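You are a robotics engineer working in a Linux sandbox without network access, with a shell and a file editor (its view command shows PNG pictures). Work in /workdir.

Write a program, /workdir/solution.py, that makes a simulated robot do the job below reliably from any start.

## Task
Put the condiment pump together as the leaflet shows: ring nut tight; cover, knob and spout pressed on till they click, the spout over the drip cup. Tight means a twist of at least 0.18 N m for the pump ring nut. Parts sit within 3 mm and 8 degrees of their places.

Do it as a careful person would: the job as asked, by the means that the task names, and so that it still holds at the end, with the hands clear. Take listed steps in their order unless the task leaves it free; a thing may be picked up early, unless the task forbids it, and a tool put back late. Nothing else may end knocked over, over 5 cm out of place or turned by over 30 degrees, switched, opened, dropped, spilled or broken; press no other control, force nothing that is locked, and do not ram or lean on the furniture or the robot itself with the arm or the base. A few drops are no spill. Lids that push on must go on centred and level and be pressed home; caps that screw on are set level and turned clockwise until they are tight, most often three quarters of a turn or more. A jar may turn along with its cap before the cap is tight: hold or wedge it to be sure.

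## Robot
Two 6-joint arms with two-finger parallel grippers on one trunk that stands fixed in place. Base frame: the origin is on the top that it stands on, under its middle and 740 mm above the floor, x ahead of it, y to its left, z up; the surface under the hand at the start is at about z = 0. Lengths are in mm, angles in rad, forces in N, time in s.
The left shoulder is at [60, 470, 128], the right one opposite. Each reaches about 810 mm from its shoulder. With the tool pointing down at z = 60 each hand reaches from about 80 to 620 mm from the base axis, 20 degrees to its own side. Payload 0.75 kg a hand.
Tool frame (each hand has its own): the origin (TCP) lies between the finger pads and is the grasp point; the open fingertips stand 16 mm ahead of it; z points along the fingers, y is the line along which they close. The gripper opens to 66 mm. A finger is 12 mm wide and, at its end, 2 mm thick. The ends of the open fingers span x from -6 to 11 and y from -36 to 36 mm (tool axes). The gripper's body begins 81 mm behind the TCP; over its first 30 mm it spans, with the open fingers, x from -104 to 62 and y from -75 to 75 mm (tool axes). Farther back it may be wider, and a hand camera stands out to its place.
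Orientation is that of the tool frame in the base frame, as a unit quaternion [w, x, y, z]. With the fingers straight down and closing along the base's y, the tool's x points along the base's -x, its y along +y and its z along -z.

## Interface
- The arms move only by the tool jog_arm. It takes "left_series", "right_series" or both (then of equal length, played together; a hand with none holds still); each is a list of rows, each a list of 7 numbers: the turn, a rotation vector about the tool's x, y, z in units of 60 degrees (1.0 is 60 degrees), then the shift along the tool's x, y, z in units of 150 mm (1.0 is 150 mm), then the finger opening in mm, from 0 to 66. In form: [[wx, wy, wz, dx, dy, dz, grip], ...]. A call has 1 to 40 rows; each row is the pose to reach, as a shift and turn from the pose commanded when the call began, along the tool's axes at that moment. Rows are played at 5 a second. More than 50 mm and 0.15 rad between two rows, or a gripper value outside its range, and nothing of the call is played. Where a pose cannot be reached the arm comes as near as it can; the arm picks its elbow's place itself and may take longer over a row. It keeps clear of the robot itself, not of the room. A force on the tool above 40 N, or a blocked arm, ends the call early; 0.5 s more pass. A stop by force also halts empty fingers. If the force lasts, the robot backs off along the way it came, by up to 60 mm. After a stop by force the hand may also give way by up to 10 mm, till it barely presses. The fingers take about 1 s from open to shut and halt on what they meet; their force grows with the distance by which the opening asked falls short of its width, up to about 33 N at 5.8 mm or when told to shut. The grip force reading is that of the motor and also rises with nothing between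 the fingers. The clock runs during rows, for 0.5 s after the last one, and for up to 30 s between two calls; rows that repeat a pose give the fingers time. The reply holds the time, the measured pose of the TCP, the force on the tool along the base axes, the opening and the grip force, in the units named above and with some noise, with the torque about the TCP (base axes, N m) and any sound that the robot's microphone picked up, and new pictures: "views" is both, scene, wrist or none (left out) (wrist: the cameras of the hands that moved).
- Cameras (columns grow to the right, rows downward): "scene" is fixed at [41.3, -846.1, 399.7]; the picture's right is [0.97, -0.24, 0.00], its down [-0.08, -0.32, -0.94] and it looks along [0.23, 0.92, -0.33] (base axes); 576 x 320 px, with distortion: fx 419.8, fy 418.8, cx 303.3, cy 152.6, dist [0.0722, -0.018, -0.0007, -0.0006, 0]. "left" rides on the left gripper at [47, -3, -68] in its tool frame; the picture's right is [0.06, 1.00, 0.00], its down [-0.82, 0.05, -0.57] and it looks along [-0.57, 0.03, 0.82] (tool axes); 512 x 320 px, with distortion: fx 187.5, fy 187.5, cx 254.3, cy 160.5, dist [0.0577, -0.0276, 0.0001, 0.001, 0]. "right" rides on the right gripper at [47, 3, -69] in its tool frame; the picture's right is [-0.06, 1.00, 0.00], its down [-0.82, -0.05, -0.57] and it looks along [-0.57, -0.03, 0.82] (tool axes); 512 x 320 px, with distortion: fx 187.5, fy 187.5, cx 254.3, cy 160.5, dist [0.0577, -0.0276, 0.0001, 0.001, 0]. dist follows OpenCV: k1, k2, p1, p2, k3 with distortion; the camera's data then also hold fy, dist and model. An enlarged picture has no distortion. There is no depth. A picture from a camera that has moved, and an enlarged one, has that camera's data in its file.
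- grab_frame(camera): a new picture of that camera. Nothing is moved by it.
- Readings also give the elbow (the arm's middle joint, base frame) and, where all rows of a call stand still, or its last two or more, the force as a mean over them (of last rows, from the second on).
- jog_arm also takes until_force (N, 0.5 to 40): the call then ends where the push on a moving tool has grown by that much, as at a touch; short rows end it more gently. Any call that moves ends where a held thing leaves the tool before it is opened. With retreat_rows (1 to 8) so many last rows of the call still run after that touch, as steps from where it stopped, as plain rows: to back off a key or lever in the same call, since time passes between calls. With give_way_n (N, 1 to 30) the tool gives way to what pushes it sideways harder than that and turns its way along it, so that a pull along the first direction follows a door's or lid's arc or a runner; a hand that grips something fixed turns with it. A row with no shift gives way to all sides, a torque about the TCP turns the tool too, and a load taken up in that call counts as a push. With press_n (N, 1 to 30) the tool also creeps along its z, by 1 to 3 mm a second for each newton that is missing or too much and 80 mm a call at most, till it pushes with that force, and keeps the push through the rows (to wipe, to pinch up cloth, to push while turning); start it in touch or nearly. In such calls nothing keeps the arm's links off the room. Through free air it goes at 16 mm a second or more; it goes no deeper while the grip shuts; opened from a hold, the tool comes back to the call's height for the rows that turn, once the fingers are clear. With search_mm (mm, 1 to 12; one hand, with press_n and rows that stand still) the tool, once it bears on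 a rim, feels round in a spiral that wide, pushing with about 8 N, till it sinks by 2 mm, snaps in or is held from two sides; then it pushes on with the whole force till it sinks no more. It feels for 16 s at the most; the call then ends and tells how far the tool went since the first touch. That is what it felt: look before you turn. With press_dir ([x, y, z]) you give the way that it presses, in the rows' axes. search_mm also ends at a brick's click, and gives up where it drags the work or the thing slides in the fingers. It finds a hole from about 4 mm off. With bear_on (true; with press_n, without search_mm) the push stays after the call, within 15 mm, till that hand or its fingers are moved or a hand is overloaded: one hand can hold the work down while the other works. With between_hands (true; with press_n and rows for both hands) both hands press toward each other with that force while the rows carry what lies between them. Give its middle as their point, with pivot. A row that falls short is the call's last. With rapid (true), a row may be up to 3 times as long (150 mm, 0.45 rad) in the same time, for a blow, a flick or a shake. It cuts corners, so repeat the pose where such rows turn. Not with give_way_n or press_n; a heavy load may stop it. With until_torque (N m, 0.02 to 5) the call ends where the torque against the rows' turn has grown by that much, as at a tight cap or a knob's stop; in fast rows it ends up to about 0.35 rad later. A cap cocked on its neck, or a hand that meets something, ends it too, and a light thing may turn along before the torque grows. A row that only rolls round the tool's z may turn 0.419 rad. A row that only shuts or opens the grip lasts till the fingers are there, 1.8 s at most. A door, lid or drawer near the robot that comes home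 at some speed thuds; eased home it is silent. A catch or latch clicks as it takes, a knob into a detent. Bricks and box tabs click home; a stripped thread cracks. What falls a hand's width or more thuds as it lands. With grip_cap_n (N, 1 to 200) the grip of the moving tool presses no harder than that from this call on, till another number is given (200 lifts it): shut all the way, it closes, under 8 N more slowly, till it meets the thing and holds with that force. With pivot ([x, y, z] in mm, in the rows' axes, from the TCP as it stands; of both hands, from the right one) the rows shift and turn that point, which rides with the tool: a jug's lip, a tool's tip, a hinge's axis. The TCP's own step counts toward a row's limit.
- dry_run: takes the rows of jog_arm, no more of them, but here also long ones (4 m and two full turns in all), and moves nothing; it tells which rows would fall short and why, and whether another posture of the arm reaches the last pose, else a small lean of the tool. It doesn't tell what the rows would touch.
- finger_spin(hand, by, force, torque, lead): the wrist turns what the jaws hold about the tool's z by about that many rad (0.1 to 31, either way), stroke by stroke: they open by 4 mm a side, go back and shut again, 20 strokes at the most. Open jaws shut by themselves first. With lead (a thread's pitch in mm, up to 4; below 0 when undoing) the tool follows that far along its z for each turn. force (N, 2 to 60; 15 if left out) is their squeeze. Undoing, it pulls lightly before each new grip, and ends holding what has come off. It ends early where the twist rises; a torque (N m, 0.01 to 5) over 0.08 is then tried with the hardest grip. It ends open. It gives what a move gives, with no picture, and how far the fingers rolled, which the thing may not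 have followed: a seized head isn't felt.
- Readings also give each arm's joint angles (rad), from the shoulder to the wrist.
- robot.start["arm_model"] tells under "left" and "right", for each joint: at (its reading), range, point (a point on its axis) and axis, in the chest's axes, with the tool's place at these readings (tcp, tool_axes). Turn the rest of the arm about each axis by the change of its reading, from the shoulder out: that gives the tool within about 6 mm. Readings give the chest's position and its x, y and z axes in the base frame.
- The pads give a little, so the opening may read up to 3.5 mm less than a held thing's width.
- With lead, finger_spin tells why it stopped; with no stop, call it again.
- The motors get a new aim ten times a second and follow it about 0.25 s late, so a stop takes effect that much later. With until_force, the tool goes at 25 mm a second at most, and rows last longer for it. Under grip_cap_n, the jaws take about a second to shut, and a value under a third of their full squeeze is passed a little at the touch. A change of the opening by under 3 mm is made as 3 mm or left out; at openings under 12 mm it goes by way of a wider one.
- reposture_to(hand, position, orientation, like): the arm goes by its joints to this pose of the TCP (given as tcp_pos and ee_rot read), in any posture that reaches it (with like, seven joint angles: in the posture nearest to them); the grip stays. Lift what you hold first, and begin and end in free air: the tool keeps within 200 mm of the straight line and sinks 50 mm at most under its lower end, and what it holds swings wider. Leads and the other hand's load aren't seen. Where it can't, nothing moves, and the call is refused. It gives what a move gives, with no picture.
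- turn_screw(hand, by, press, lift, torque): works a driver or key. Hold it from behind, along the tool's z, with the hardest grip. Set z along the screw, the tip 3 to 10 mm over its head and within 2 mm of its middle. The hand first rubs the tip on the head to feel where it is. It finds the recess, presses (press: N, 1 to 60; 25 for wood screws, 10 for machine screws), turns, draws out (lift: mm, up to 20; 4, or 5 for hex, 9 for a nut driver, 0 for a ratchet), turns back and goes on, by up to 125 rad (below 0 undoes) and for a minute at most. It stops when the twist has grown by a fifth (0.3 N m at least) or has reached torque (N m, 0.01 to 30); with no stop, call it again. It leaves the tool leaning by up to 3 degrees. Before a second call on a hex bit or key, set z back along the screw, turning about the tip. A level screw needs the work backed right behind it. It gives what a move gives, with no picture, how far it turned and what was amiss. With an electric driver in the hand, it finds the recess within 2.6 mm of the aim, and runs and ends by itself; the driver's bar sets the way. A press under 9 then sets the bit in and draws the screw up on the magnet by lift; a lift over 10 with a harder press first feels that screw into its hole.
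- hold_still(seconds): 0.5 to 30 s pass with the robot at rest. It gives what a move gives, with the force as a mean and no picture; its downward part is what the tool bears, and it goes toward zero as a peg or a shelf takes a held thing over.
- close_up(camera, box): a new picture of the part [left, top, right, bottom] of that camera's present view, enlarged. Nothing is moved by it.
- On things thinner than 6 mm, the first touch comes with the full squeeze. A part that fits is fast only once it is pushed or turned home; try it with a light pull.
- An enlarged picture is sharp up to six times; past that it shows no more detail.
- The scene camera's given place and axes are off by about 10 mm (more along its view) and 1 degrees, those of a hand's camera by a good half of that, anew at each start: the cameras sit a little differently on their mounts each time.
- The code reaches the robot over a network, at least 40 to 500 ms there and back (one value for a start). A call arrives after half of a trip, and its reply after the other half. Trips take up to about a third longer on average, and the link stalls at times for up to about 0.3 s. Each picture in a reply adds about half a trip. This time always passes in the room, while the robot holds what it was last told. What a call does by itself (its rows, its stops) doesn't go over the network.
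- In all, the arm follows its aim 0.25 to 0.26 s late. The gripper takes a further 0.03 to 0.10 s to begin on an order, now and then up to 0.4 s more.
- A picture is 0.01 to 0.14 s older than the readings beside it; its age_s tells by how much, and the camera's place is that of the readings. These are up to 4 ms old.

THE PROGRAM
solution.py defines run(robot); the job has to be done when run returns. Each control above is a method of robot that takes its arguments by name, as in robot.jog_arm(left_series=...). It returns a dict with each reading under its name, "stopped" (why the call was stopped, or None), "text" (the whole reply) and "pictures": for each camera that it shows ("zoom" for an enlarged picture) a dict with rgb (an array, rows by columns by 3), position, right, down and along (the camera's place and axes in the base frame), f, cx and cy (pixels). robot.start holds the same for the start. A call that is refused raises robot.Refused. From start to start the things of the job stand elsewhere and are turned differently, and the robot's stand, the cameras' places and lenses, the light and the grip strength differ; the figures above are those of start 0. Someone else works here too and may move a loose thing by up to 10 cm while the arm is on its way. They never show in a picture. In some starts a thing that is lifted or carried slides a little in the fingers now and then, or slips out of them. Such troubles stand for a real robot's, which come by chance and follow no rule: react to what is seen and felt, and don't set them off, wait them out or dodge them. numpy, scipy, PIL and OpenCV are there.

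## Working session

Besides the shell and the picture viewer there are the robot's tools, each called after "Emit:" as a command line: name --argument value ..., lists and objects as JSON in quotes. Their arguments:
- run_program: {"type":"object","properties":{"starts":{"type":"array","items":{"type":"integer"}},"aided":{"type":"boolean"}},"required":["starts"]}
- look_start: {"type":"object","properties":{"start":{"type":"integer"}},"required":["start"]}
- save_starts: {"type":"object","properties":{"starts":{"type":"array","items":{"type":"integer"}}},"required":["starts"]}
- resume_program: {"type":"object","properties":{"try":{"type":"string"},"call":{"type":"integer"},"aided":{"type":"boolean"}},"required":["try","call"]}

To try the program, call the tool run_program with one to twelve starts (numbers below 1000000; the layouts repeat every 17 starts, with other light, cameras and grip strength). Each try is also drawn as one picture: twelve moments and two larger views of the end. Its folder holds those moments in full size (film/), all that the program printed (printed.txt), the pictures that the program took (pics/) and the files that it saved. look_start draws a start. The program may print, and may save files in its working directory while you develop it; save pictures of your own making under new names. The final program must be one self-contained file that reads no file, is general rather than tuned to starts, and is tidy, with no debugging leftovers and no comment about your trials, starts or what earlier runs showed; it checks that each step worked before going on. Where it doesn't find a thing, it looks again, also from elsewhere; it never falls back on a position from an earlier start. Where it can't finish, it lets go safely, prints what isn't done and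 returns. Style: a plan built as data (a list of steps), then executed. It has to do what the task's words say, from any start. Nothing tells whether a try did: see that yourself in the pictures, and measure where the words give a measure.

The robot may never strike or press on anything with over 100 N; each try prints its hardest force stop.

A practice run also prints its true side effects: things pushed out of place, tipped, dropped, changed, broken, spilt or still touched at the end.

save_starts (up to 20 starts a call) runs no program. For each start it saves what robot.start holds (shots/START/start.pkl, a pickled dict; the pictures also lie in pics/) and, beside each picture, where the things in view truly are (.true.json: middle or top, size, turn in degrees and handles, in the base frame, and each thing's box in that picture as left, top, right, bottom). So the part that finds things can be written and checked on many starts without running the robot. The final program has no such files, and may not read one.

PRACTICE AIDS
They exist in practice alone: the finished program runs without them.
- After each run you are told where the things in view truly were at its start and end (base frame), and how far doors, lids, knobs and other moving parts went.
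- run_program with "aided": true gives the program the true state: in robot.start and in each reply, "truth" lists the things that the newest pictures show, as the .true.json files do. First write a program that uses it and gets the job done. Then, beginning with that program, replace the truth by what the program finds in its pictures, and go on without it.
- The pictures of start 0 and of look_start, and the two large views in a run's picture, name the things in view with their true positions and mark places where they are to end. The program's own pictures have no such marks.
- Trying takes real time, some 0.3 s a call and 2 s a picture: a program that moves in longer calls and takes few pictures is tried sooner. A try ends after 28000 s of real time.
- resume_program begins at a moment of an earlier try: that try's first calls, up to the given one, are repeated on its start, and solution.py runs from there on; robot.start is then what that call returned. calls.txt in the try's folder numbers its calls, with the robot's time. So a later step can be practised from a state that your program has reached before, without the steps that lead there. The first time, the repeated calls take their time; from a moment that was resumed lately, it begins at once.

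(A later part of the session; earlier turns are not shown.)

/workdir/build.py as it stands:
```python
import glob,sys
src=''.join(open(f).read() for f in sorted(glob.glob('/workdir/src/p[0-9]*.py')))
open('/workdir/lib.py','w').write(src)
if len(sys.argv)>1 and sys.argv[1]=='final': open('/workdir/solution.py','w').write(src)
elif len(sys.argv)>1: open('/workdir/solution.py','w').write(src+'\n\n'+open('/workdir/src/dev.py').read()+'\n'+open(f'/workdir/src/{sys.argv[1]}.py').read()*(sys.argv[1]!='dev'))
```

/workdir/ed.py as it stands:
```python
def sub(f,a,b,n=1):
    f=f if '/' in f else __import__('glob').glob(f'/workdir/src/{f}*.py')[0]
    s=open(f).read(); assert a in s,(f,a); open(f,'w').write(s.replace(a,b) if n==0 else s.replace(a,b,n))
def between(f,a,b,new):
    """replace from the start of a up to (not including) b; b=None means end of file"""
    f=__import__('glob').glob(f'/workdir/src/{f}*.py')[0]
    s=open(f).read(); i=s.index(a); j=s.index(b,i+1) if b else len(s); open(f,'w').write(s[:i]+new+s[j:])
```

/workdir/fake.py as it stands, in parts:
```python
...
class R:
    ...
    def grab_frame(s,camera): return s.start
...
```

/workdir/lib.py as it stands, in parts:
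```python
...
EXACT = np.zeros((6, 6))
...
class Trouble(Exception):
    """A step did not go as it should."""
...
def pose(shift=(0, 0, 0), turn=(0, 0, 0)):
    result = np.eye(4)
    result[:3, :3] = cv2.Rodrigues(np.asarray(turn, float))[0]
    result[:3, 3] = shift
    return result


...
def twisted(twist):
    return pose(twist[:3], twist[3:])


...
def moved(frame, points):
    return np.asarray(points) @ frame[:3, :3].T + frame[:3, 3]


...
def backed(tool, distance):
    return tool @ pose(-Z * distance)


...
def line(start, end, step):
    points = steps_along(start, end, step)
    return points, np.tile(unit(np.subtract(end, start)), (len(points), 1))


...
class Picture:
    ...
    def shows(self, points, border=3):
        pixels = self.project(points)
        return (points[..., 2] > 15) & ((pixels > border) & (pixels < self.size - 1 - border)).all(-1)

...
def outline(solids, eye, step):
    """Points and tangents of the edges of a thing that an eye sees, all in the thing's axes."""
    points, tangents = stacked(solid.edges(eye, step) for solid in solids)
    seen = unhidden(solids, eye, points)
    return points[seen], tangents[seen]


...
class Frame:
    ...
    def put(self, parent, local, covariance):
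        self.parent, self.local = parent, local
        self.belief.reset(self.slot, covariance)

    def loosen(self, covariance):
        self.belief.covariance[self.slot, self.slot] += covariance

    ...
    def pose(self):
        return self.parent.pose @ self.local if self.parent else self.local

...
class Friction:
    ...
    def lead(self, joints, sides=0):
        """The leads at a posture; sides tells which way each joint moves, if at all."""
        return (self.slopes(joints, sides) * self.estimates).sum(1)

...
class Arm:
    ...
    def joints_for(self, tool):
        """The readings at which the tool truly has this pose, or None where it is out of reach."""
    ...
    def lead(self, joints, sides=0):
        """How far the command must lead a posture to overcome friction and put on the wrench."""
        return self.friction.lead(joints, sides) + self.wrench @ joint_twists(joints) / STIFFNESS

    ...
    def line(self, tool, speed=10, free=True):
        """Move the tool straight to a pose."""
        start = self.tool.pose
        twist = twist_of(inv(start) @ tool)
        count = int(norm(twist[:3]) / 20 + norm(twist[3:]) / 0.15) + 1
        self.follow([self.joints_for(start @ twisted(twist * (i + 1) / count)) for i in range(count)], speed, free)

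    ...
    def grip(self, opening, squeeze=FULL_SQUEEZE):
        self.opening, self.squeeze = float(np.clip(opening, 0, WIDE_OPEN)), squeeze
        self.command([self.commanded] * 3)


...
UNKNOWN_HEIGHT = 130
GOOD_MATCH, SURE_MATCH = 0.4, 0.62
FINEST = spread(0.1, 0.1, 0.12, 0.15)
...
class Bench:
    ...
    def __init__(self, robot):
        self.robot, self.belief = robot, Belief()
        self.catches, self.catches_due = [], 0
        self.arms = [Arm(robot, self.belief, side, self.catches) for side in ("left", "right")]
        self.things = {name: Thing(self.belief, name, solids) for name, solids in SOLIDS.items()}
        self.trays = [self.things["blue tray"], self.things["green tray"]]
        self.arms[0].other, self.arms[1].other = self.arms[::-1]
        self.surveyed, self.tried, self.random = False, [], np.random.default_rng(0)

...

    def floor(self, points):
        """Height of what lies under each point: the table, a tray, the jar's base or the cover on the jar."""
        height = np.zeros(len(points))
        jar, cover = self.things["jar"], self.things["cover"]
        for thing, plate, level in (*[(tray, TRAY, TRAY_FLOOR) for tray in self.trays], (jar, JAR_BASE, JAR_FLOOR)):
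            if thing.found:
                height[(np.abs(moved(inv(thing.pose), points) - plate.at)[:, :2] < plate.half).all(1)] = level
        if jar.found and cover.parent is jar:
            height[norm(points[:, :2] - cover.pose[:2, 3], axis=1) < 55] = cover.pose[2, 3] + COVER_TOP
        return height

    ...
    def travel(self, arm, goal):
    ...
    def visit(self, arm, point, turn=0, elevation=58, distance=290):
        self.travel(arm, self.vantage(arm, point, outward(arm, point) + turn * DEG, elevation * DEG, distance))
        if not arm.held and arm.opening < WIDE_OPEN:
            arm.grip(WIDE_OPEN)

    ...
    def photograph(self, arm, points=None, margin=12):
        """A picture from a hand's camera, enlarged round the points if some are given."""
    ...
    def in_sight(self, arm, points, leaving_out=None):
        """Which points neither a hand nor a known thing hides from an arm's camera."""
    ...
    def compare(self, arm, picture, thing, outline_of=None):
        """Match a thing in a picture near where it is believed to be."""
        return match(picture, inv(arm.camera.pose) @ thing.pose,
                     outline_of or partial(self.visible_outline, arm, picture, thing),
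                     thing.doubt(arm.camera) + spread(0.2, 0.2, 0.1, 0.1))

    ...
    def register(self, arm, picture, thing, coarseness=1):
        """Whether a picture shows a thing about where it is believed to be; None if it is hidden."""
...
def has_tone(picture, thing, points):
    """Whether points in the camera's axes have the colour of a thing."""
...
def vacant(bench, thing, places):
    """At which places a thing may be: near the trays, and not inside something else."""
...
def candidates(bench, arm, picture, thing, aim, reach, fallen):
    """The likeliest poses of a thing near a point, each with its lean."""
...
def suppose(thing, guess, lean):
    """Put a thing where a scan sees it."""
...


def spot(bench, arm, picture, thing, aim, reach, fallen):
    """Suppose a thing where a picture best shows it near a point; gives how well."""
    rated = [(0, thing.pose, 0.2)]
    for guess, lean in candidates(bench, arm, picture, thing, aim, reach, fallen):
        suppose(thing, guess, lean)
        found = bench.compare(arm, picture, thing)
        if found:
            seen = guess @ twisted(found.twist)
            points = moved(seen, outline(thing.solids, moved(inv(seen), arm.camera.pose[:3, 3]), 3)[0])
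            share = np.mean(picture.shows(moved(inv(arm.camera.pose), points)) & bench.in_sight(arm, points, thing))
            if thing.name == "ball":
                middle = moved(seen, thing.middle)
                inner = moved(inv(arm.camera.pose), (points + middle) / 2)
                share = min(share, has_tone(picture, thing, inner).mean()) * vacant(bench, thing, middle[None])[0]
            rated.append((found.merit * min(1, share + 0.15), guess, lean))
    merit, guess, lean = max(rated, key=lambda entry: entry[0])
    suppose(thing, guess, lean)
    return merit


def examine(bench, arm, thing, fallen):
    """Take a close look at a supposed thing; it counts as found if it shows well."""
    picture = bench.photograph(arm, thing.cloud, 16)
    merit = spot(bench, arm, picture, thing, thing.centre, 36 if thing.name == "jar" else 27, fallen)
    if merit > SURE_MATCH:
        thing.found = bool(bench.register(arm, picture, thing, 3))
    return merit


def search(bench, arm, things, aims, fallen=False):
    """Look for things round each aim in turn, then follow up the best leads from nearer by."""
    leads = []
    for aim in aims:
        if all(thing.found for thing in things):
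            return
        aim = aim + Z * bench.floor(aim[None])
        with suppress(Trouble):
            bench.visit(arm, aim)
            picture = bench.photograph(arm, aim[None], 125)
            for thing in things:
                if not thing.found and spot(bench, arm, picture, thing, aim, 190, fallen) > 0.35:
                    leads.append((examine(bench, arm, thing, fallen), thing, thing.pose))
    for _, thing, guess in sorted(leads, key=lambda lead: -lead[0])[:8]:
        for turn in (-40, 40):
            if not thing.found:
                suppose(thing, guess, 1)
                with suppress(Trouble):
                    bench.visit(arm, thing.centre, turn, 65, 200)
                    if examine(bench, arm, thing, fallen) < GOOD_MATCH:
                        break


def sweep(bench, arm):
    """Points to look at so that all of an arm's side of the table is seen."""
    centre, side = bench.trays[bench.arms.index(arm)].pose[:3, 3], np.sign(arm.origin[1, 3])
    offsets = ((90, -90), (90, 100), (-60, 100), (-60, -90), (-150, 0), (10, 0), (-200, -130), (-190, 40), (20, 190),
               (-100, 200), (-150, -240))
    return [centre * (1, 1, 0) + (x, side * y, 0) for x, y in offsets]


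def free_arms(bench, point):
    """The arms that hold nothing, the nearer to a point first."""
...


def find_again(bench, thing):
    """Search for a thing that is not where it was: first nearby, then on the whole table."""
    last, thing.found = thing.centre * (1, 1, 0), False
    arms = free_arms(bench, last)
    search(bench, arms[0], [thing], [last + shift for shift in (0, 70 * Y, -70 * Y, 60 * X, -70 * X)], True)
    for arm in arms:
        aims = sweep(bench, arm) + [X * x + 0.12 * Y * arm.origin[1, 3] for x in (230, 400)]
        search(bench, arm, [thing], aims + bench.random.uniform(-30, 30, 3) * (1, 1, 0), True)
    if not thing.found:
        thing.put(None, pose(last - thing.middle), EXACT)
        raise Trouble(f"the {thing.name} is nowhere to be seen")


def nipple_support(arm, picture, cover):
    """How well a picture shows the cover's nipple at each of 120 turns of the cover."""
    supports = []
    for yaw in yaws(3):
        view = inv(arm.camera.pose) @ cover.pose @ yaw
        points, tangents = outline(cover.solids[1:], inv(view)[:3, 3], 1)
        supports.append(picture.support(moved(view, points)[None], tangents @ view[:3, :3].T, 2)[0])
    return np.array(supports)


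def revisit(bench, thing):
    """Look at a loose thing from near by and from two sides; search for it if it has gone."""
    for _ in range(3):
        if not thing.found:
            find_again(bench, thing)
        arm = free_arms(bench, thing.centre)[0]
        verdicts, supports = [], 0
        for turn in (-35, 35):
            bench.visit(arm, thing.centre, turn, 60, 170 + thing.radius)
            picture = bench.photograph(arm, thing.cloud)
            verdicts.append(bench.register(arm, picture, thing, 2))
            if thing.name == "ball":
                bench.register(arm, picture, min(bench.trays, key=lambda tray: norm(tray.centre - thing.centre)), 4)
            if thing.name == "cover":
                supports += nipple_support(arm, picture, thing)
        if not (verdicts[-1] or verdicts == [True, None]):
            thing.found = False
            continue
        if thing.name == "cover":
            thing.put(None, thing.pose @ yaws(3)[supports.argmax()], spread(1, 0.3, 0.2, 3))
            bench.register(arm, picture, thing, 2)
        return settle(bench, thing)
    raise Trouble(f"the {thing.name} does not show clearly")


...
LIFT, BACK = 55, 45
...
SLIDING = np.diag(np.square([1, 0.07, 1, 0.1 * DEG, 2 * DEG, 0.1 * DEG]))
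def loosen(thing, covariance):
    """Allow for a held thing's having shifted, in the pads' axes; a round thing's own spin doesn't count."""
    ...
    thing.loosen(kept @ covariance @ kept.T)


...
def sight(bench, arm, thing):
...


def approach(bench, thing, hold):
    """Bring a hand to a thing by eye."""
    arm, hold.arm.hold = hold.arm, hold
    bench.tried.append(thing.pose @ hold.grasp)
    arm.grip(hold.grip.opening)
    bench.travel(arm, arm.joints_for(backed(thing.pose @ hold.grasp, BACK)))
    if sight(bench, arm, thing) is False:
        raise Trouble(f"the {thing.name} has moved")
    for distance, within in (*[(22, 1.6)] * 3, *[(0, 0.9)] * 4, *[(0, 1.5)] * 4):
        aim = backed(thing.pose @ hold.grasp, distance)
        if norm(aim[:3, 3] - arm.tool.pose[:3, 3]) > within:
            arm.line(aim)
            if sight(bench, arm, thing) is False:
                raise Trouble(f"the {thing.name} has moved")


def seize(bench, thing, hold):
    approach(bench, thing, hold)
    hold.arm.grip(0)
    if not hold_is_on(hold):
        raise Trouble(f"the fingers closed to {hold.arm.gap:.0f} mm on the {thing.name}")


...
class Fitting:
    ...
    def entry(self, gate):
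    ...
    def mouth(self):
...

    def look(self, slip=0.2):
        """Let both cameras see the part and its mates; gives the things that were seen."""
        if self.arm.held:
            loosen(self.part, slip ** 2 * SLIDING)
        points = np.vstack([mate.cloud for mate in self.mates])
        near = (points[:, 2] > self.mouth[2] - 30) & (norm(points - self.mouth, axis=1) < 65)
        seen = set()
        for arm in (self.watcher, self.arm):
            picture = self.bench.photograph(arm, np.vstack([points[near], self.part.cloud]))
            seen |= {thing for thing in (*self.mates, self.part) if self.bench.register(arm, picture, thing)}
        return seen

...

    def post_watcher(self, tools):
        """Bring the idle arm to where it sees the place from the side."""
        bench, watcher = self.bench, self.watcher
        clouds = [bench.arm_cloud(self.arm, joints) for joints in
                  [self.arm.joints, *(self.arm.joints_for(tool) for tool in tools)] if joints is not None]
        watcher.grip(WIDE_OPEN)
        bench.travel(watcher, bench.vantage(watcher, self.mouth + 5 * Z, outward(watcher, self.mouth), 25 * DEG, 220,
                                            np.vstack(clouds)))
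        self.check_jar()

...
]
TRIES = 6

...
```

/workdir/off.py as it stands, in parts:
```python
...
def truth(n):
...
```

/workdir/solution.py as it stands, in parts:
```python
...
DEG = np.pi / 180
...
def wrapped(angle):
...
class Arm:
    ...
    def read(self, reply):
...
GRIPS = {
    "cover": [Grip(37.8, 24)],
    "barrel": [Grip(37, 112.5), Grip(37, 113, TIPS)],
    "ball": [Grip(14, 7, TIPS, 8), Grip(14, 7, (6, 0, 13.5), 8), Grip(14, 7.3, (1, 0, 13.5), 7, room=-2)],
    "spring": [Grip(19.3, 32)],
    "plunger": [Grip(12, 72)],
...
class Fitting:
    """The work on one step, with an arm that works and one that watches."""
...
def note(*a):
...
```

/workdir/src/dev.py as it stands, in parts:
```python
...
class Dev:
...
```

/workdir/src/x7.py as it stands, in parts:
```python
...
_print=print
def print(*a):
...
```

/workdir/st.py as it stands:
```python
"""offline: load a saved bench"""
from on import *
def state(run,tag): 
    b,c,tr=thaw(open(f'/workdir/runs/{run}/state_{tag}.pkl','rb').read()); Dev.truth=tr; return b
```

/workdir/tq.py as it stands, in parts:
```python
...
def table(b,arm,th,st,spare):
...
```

```bash
cd /workdir; cp -r src src_bak5; cat ed.py; cat > e.py <<'E'
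from ed import *
between('p5','def spot(bench','def examine(','''def credit(bench, arm, picture, thing, seen):
    """How far a match counts: less where it is partly hidden, or where something else would look the same."""
    points = moved(seen, outline(thing.solids, moved(inv(seen), arm.camera.pose[:3, 3]), 3)[0])
    to_camera, middle = inv(arm.camera.pose), moved(seen, thing.middle)
    share = np.mean(picture.shows(moved(to_camera, points)) & bench.in_sight(arm, points, thing))
    if thing.name == "ball":
        inner = moved(to_camera, (points + middle) / 2)
        share = min(share, has_tone(picture, thing, inner).mean()) * vacant(bench, thing, middle[None])[0]
    if thing.name == "cup" and seen[2, 2] < -0.9:
        # An upright cup shows all the edges of one that stands on its head, and more.
        share *= 0.65
    return min(1, share + 0.15) * 0.88 ** bench.letdowns(thing, middle)


def spot(bench, arm, picture, thing, aim, reach, fallen):
    """Suppose a thing where a picture best shows it near a point; gives how well."""
    rated = [(0, thing.pose, 0.2)]
    for guess, lean in candidates(bench, arm, picture, thing, aim, reach, fallen):
        suppose(thing, guess, lean)
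        found = bench.compare(arm, picture, thing)
        if found:
            rated.append((found.merit * credit(bench, arm, picture, thing, guess @ twisted(found.twist)), guess, lean))
    merit, guess, lean = max(rated, key=lambda entry: entry[0])
    suppose(thing, guess, lean)
    return merit


''')
between('p5','def search(bench','def sweep(','''def search(bench, arm, things, aims, fallen=False):
    """Look for things round each aim in turn, then follow up the best leads from nearer by; gives the leads."""
    leads = []
    for aim in aims:
        if all(thing.found for thing in things):
            break
        aim = aim + Z * bench.floor(aim[None])
        with suppress(Trouble):
            bench.visit(arm, aim)
            picture = bench.photograph(arm, aim[None], 125)
            for thing in things:
                if not thing.found and spot(bench, arm, picture, thing, aim, 190, fallen) > 0.35:
                    leads.append((examine(bench, arm, thing, fallen), thing, thing.pose))
    for _, thing, guess in sorted(leads, key=lambda lead: -lead[0])[:8]:
        for turn in (-40, 40):
            if not thing.found:
                suppose(thing, guess, 1)
                with suppress(Trouble):
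                    bench.visit(arm, thing.centre, turn, 65, 200)
                    leads.append((examine(bench, arm, thing, fallen), thing, thing.pose))
                    if leads[-1][0] < GOOD_MATCH:
                        break
    return leads


''')
between('p5','def find_again(','def nipple_support(','''def find_again(bench, thing):
    """Search for a thing that is not where it was: first nearby, then on the whole table."""
    last, thing.found = thing.centre * (1, 1, 0), False
    arms = free_arms(bench, last)
    leads = search(bench, arms[0], [thing], [last + shift for shift in (0, 70 * Y, -70 * Y, 60 * X, -70 * X)], True)
    for arm in arms:
        aims = sweep(bench, arm) + [X * x + 0.12 * Y * arm.origin[1, 3] for x in (230, 400)]
        leads += search(bench, arm, [thing], aims + bench.random.uniform(-30, 30, 3) * (1, 1, 0), True)
    if thing.found:
        return
    merit, _, guess = max(leads, key=lambda lead: lead[0], default=(0, thing, None))
    if merit < FAIR_MATCH:
        thing.put(None, pose(last - thing.middle), EXACT)
        raise Trouble(f"the {thing.name} is nowhere to be seen")
    suppose(thing, guess, 6)
    thing.found = True


''')
sub('p5','''        if not thing.found:
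            find_again(bench, thing)
        arm = free''','''        if not thing.found or bench.letdowns(thing, thing.centre) > 1:
            find_again(bench, thing)
        arm = free''')
sub('p5','''            thing.found = False
            continue
''','''            bench.missed.append((thing, thing.centre))
            thing.found = False
            continue
''')
sub('p4','GOOD_MATCH, SURE_MATCH = 0.4, 0.62','GOOD_MATCH, FAIR_MATCH, SURE_MATCH = 0.4, 0.52, 0.62')
sub('p4','self.surveyed, self.tried, self.random = False, [], np.random.default_rng(0)','self.surveyed, self.tried, self.missed, self.random = False, [], [], np.random.default_rng(0)')
sub('p4','''    def floor(self, points):''','''    def letdowns(self, thing, point):
        """How often a thing was looked for at a point in vain."""
        return sum(other is thing and norm(point - place) < 15 for other, place in self.missed)

    def floor(self, points):''')
between('p6','def approach(','def seize(','''def expect(bench, arm, thing):
    if sight(bench, arm, thing) is False:
        bench.missed.append((thing, thing.centre))
        raise Trouble(f"the {thing.name} has moved")


def approach(bench, thing, hold):
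    """Bring a hand to a thing by eye."""
    arm, hold.arm.hold = hold.arm, hold
    bench.tried.append(thing.pose @ hold.grasp)
    arm.grip(hold.grip.opening)
    bench.travel(arm, arm.joints_for(backed(thing.pose @ hold.grasp, BACK)))
    expect(bench, arm, thing)
    for distance, within in (*[(22, 1.6)] * 3, *[(0, 0.9)] * 4, *[(0, 1.5)] * 4):
        aim = backed(thing.pose @ hold.grasp, distance)
        if norm(aim[:3, 3] - arm.tool.pose[:3, 3]) > within:
            arm.line(aim)
            expect(bench, arm, thing)


''')
between('p7','    def look(self','    def post_watcher','''    def look(self, slip=0.2, wary=False):
        """Let both cameras see the part and its mates; gives the things that were seen.

        A wary look ends where the watcher, which sees a tilt better, finds the part out of place.
        """
        if self.arm.held:
            loosen(self.part, slip ** 2 * SLIDING)
        points = np.vstack([mate.cloud for mate in self.mates])
        near = (points[:, 2] > self.mouth[2] - 30) & (norm(points - self.mouth, axis=1) < 65)
        seen = set()
        for arm in (self.watcher, self.arm):
            picture = self.bench.photograph(arm, np.vstack([points[near], self.part.cloud]))
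            verdicts = {thing: self.bench.register(arm, picture, thing) for thing in (*self.mates, self.part)}
            seen |= {thing for thing, verdict in verdicts.items() if verdict}
            if wary and verdicts[self.part] is False:
                break
        return seen

    def keep_sight(self, slip=0.2):
        """Look, and search more widely for a part that has slid in the fingers."""
        looks = (slip, True), (3, True), (7, True), (10, True), (0.2, False)
        if not any(self.part in self.look(allowance, wary) for allowance, wary in looks):
            raise Trouble(f"the {self.part.name} does not show in the hand")

''')
sub('p8','TRIES = 6','TRIES = 8')
E
python e.py; python build.py x7; python -c "import lib"; python t19.py | cut -c1-400
```

```text
def sub(f,a,b,n=1):
    f=f if '/' in f else __import__('glob').glob(f'/workdir/src/{f}*.py')[0]
    s=open(f).read(); assert a in s,(f,a); open(f,'w').write(s.replace(a,b) if n==0 else s.replace(a,b,n))
def between(f,a,b,new):
    """replace from the start of a up to (not including) b; b=None means end of file"""
    f=__import__('glob').glob(f'/workdir/src/{f}*.py')[0]
    s=open(f).read(); i=s.index(a); j=s.index(b,i+1) if b else len(s); open(f,'w').write(s[:i]+new+s[j:])
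cover 149 watcher q pct [0.64 0.69 0.74 0.76] own [0.34 0.69 0.74 0.77] hidden 0 0
     [('045_start48', '[175]', 1, 0.29, 0.23, 308, '1'), ('047_start85', '[204]', 0, 0.77, 0.36, 342, '1'), ('047_start85', '[207]', 1, 0.8, 0.36, 346, '0'), ('047_start85', '[212]', 2, 0.84, 0.32, 316, '0')]
barrel 197 watcher q pct [0.23 0.65 0.79 0.84] own [0.32 0.69 0.78 0.82] hidden 0 0
     [('047_start78', '[303]', 0, 0.38, 0.5, 121, '39'), ('047_start78', '[306]', 1, 0.25, 0.47, 135, '45'), ('047_start78', '[310]', 2, 0.22, 0.42, 127, '47'), ('047_start78', '[315]', 3, 0.23, 0.28, 105, '65'), ('047_start78', '[317]', 4, 0.37, 0.46, 111, '65'), ('047_start78', '[321]', 5, 0.24, 0.32, 93, '62'), ('047_start78', '[323]', 6, 0.37, 0.52, 132, '62'), ('047_start78', '[326]', 7, 0.22
ball 114 watcher q pct [0.6  0.62 0.76 0.88] own [0.67 0.74 0.85 0.95] hidden 11 0
     []
spring 205 watcher q pct [0.46 0.52 0.58 0.62] own [0.55 0.59 0.63 0.67] hidden 0 0
     [('043_start27', '[390]', 4, 0.39, 0.63, 35, '0')]
plunger 142 watcher q pct [0.56 0.61 0.73 0.8 ] own [0.55 0.58 0.69 0.75] hidden 0 0
     []
nut 212 watcher q pct [0.72 0.74 0.78 0.81] own [0.71 0.75 0.77 0.8 ] hidden 0 0
     []
collar 174 watcher q pct [0.86 0.87 0.89 0.9 ] own [0.76 0.79 0.84 0.86] hidden 0 0
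     []
knob 125 watcher q pct [0.68 0.7  0.73 0.76] own [0.48 0.51 0.55 0.98] hidden 0 0
     []
cup 106 watcher q pct [0.51 0.57 0.7  0.81] own [0.26 0.3  0.72 0.8 ] hidden 0 0
     [('045_start43', '[1186]', 0, 0.83, 0.17, 165, '0'), ('045_start44', '[896]', 0, 0.7, 0.3, 153, '180'), ('045_start44', '[899]', 1, 0.68, 0.3, 151, '179'), ('045_start44', '[904]', 2, 0.59, 0.37, 115, '179'), ('045_start47', '[886]', 0, 0.63, 0.28, 120, '179'), ('045_start47', '[889]', 1, 0.65, 0.26, 120, '179'), ('045_start47', '[895]', 2, 0.56, 0.35, 85, '179'), ('046_start65', '[952]', 0, 
spout 164 watcher q pct [0.51 0.59 0.67 0.71] own [0.31 0.37 0.6  0.66] hidden 0 12
     [('043_start29', '[860]', 0, 0.74, 0.33, 169, '0'), ('043_start29', '[863]', 1, 0.73, 0.38, 172, '1'), ('043_start29', '[867]', 2, 0.7, 0.31, 190, '1'), ('043_start29', '[870]', 3, 0.68, 0.26, 195, '2'), ('043_start29', '[873]', 4, 0.7, 0.31, 197, '1'), ('045_start43', '[1290]', 2, 0.71, 0.39, 185, '2'), ('046_start52', '[954]', 0, 0.78, 0.39, 139, '2'), ('046_start52', '[957]', 1, 0.76, 0.3,
```

```bash
cd /workdir
cat src/x7.py | head -5; python - <<'E'
import pickle,sys
sys.path.insert(0,'/workdir')
from st import *
b=state('046_start52','spout')
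for k,v in Dev.truth.items(): print(k,v)
E
```

```text
def rel(f,txt=''):
    t=Dev.truth.get(f.part.name,{}); note('REL',txt,f.part.name,twist_of(inv(f.seat)@f.part.pose)*[1,1,1,57.3,57.3,57.3],t.get('foot_top_z'),t.get('tilt'),'age',Dev.calls-t.get('call',0))
wrap(Fitting,'look',lambda r,f,*a: rel(f,','.join(sorted(t.name for t in r))))
wrap(globals(),'swing',lambda r,*a: note('SWING',r[0].arm.side,angle_between(r[1][0][:3,2],-Z)/DEG))
for _n in('direct_hold','best_relay','best_meeting'):
jar {'name': 'pump jar', 'centre': [338.0, -61.0, 56.0], 'size': [130.0, 200.0, 112.0], 'yaw': -119.0, 'tilt': 0, 'foot_top_z': [0.0, 112.0], 'call': 1040}
barrel {'name': 'pump barrel', 'centre': [368.0, -79.0, 89.0], 'size': [37.0, 37.0, 115.0], 'yaw': -59.0, 'tilt': 0, 'foot_top_z': [31.0, 146.0], 'call': 1040}
spring {'name': 'pump spring', 'centre': [367.0, -79.0, 81.0], 'size': [20.0, 19.0, 55.0], 'yaw': 124.0, 'tilt': 0, 'foot_top_z': [53.0, 108.0], 'call': 1040}
plunger {'name': 'pump plunger', 'centre': [368.0, -79.0, 153.0], 'size': [21.0, 21.0, 90.0], 'yaw': 83.0, 'tilt': 0, 'foot_top_z': [108.0, 198.0], 'call': 1040}
collar {'name': 'portion collar', 'centre': [368.0, -79.0, 159.0], 'size': [25.0, 25.0, 16.0], 'yaw': -70.0, 'tilt': 0, 'foot_top_z': [151.0, 167.0], 'call': 1040}
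cup {'name': 'drip cup', 'centre': [280.0, -30.0, 27.0], 'size': [41.0, 41.0, 30.0], 'yaw': 101.0, 'tilt': 0, 'foot_top_z': [12.0, 42.0], 'call': 1040}
cover {'name': 'pump cover', 'centre': [368.0, -78.0, 120.0], 'size': [116.0, 116.0, 32.0], 'yaw': -120.0, 'tilt': 0, 'foot_top_z': [104.0, 136.0], 'call': 1040}
nut {'name': 'pump ring nut', 'centre': [368.0, -78.0, 139.0], 'size': [51.0, 51.0, 25.0], 'yaw': 36.0, 'tilt': 0, 'foot_top_z': [126.0, 151.0], 'call': 1040}
knob {'name': 'pump knob', 'centre': [368.0, -79.0, 202.0], 'size': [40.0, 40.0, 27.0], 'yaw': -52.0, 'tilt': 0, 'foot_top_z': [188.0, 215.0], 'call': 1040}
spout {'name': 'pump spout', 'centre': [307.0, -43.0, 145.0], 'size': [19.0, 72.0, 58.0], 'yaw': -119.0, 'tilt': 0, 'foot_top_z': [116.0, 175.0], 'call': 1040}
green tray {'name': 'green drying tray', 'centre': [327.0, -345.0, 8.0], 'size': [280.0, 330.0, 16.0], 'yaw': -90.0, 'tilt': 0, 'foot_top_z': [0.0, 16.0], 'call': 1040}
blue tray {'name': 'blue drying tray', 'centre': [327.0, 265.0, 15.0], 'size': [280.0, 330.0, 30.0], 'yaw': -90.0, 'tilt': 0, 'foot_top_z': [0.0, 30.0], 'call': 1040}
ball {'name': 'valve ball', 'centre': [369.0, -77.0, 41.0], 'size': [14.0, 14.0, 14.0], 'yaw': 72.0, 'tilt': 38, 'foot_top_z': [31.0, 51.0], 'call': 457}
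```

```bash
cd /workdir; cat >> src/x7.py <<'E'
END=dict(cover=120,barrel=89,ball=41,spring=81,plunger=153,nut=139,collar=159,knob=202,cup=27,spout=145)
_leave=leave
def leave(b):
    _leave(b); b.robot.grab_frame(camera='scene'); T=Dev.truth; bad=[]
    if 'jar' not in T: return
    a=(T['jar']['yaw']-90)*DEG; u=np.array([np.cos(a),np.sin(a)]); ax=np.array(T['jar']['centre'][:2])-35*u
    for n,z in END.items():
        t=T[n]; d=np.array(t['centre'][:2])-ax-u*dict(cup=99.8,spout=70).get(n,0); dz=t['centre'][2]-z
        if n=='ball' and t['call']<Dev.calls-100: d*=0
        if norm(d)>3.2 or abs(dz)>1.5 or (n!='ball' and t['tilt']>5) or (n in('spout','cover') and abs(wrapped((t['yaw']-T['jar']['yaw'])*DEG))>6*DEG): bad.append((n,d.round(0).tolist(),dz,t['tilt'],t['yaw']-T['jar']['yaw'],Dev.calls-t['call']))
    note('SAY','WRONG' if bad else 'RIGHT',bad); _print('WRONG' if bad else 'RIGHT',[x[0] for x in bad])
E
cat > src/x13.py <<'E'
# fake displacements: the belief of some parts is shifted before they are fetched
_fetch=Fitting.fetch; Dev.fakes=None
def fetch(self):
    if Dev.fakes is None:
        Dev.rng=np.random.default_rng(int(self.bench.robot.start['pictures']['left']['rgb'].sum()))
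        Dev.fakes={'cup',*Dev.rng.choice(list(GRIPS),3,replace=False)}; note('FAKES',Dev.fakes)
    if self.part.name in Dev.fakes:
        Dev.fakes.remove(self.part.name); a=Dev.rng.uniform(0,7); self.part.local=pose(Dev.rng.uniform(40,100)*np.array([np.cos(a),np.sin(a),0]))@self.part.local; note('FAKE',self.part.name)
    return _fetch(self)
Fitting.fetch=fetch
E
cat build.py | tail -1; python - <<'E'
s=open('/workdir/build.py').read()
s=s.replace("open(f'/workdir/src/{sys.argv[1]}.py').read()*(sys.argv[1]!='dev'))","''.join(open(f'/workdir/src/{a}.py').read() for a in sys.argv[1:] if a!='dev'))")
open('/workdir/build.py','w').write(s)
E
diff <(head -33 src/x11.py) <(head -33 src/x7.py) && echo same; python build.py x7 x13; python -c "import solution"; tail -3 solution.py; ls resume.txt
```

```text
elif len(sys.argv)>1: open('/workdir/solution.py','w').write(src+'\n\n'+open('/workdir/src/dev.py').read()+'\n'+open(f'/workdir/src/{sys.argv[1]}.py').read()*(sys.argv[1]!='dev'))
same
        Dev.fakes.remove(self.part.name); a=Dev.rng.uniform(0,7); self.part.local=pose(Dev.rng.uniform(40,100)*np.array([np.cos(a),np.sin(a),0]))@self.part.local; note('FAKE',self.part.name)
    return _fetch(self)
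Fitting.fetch=fetchls: cannot access 'resume.txt': No such file or directory
```

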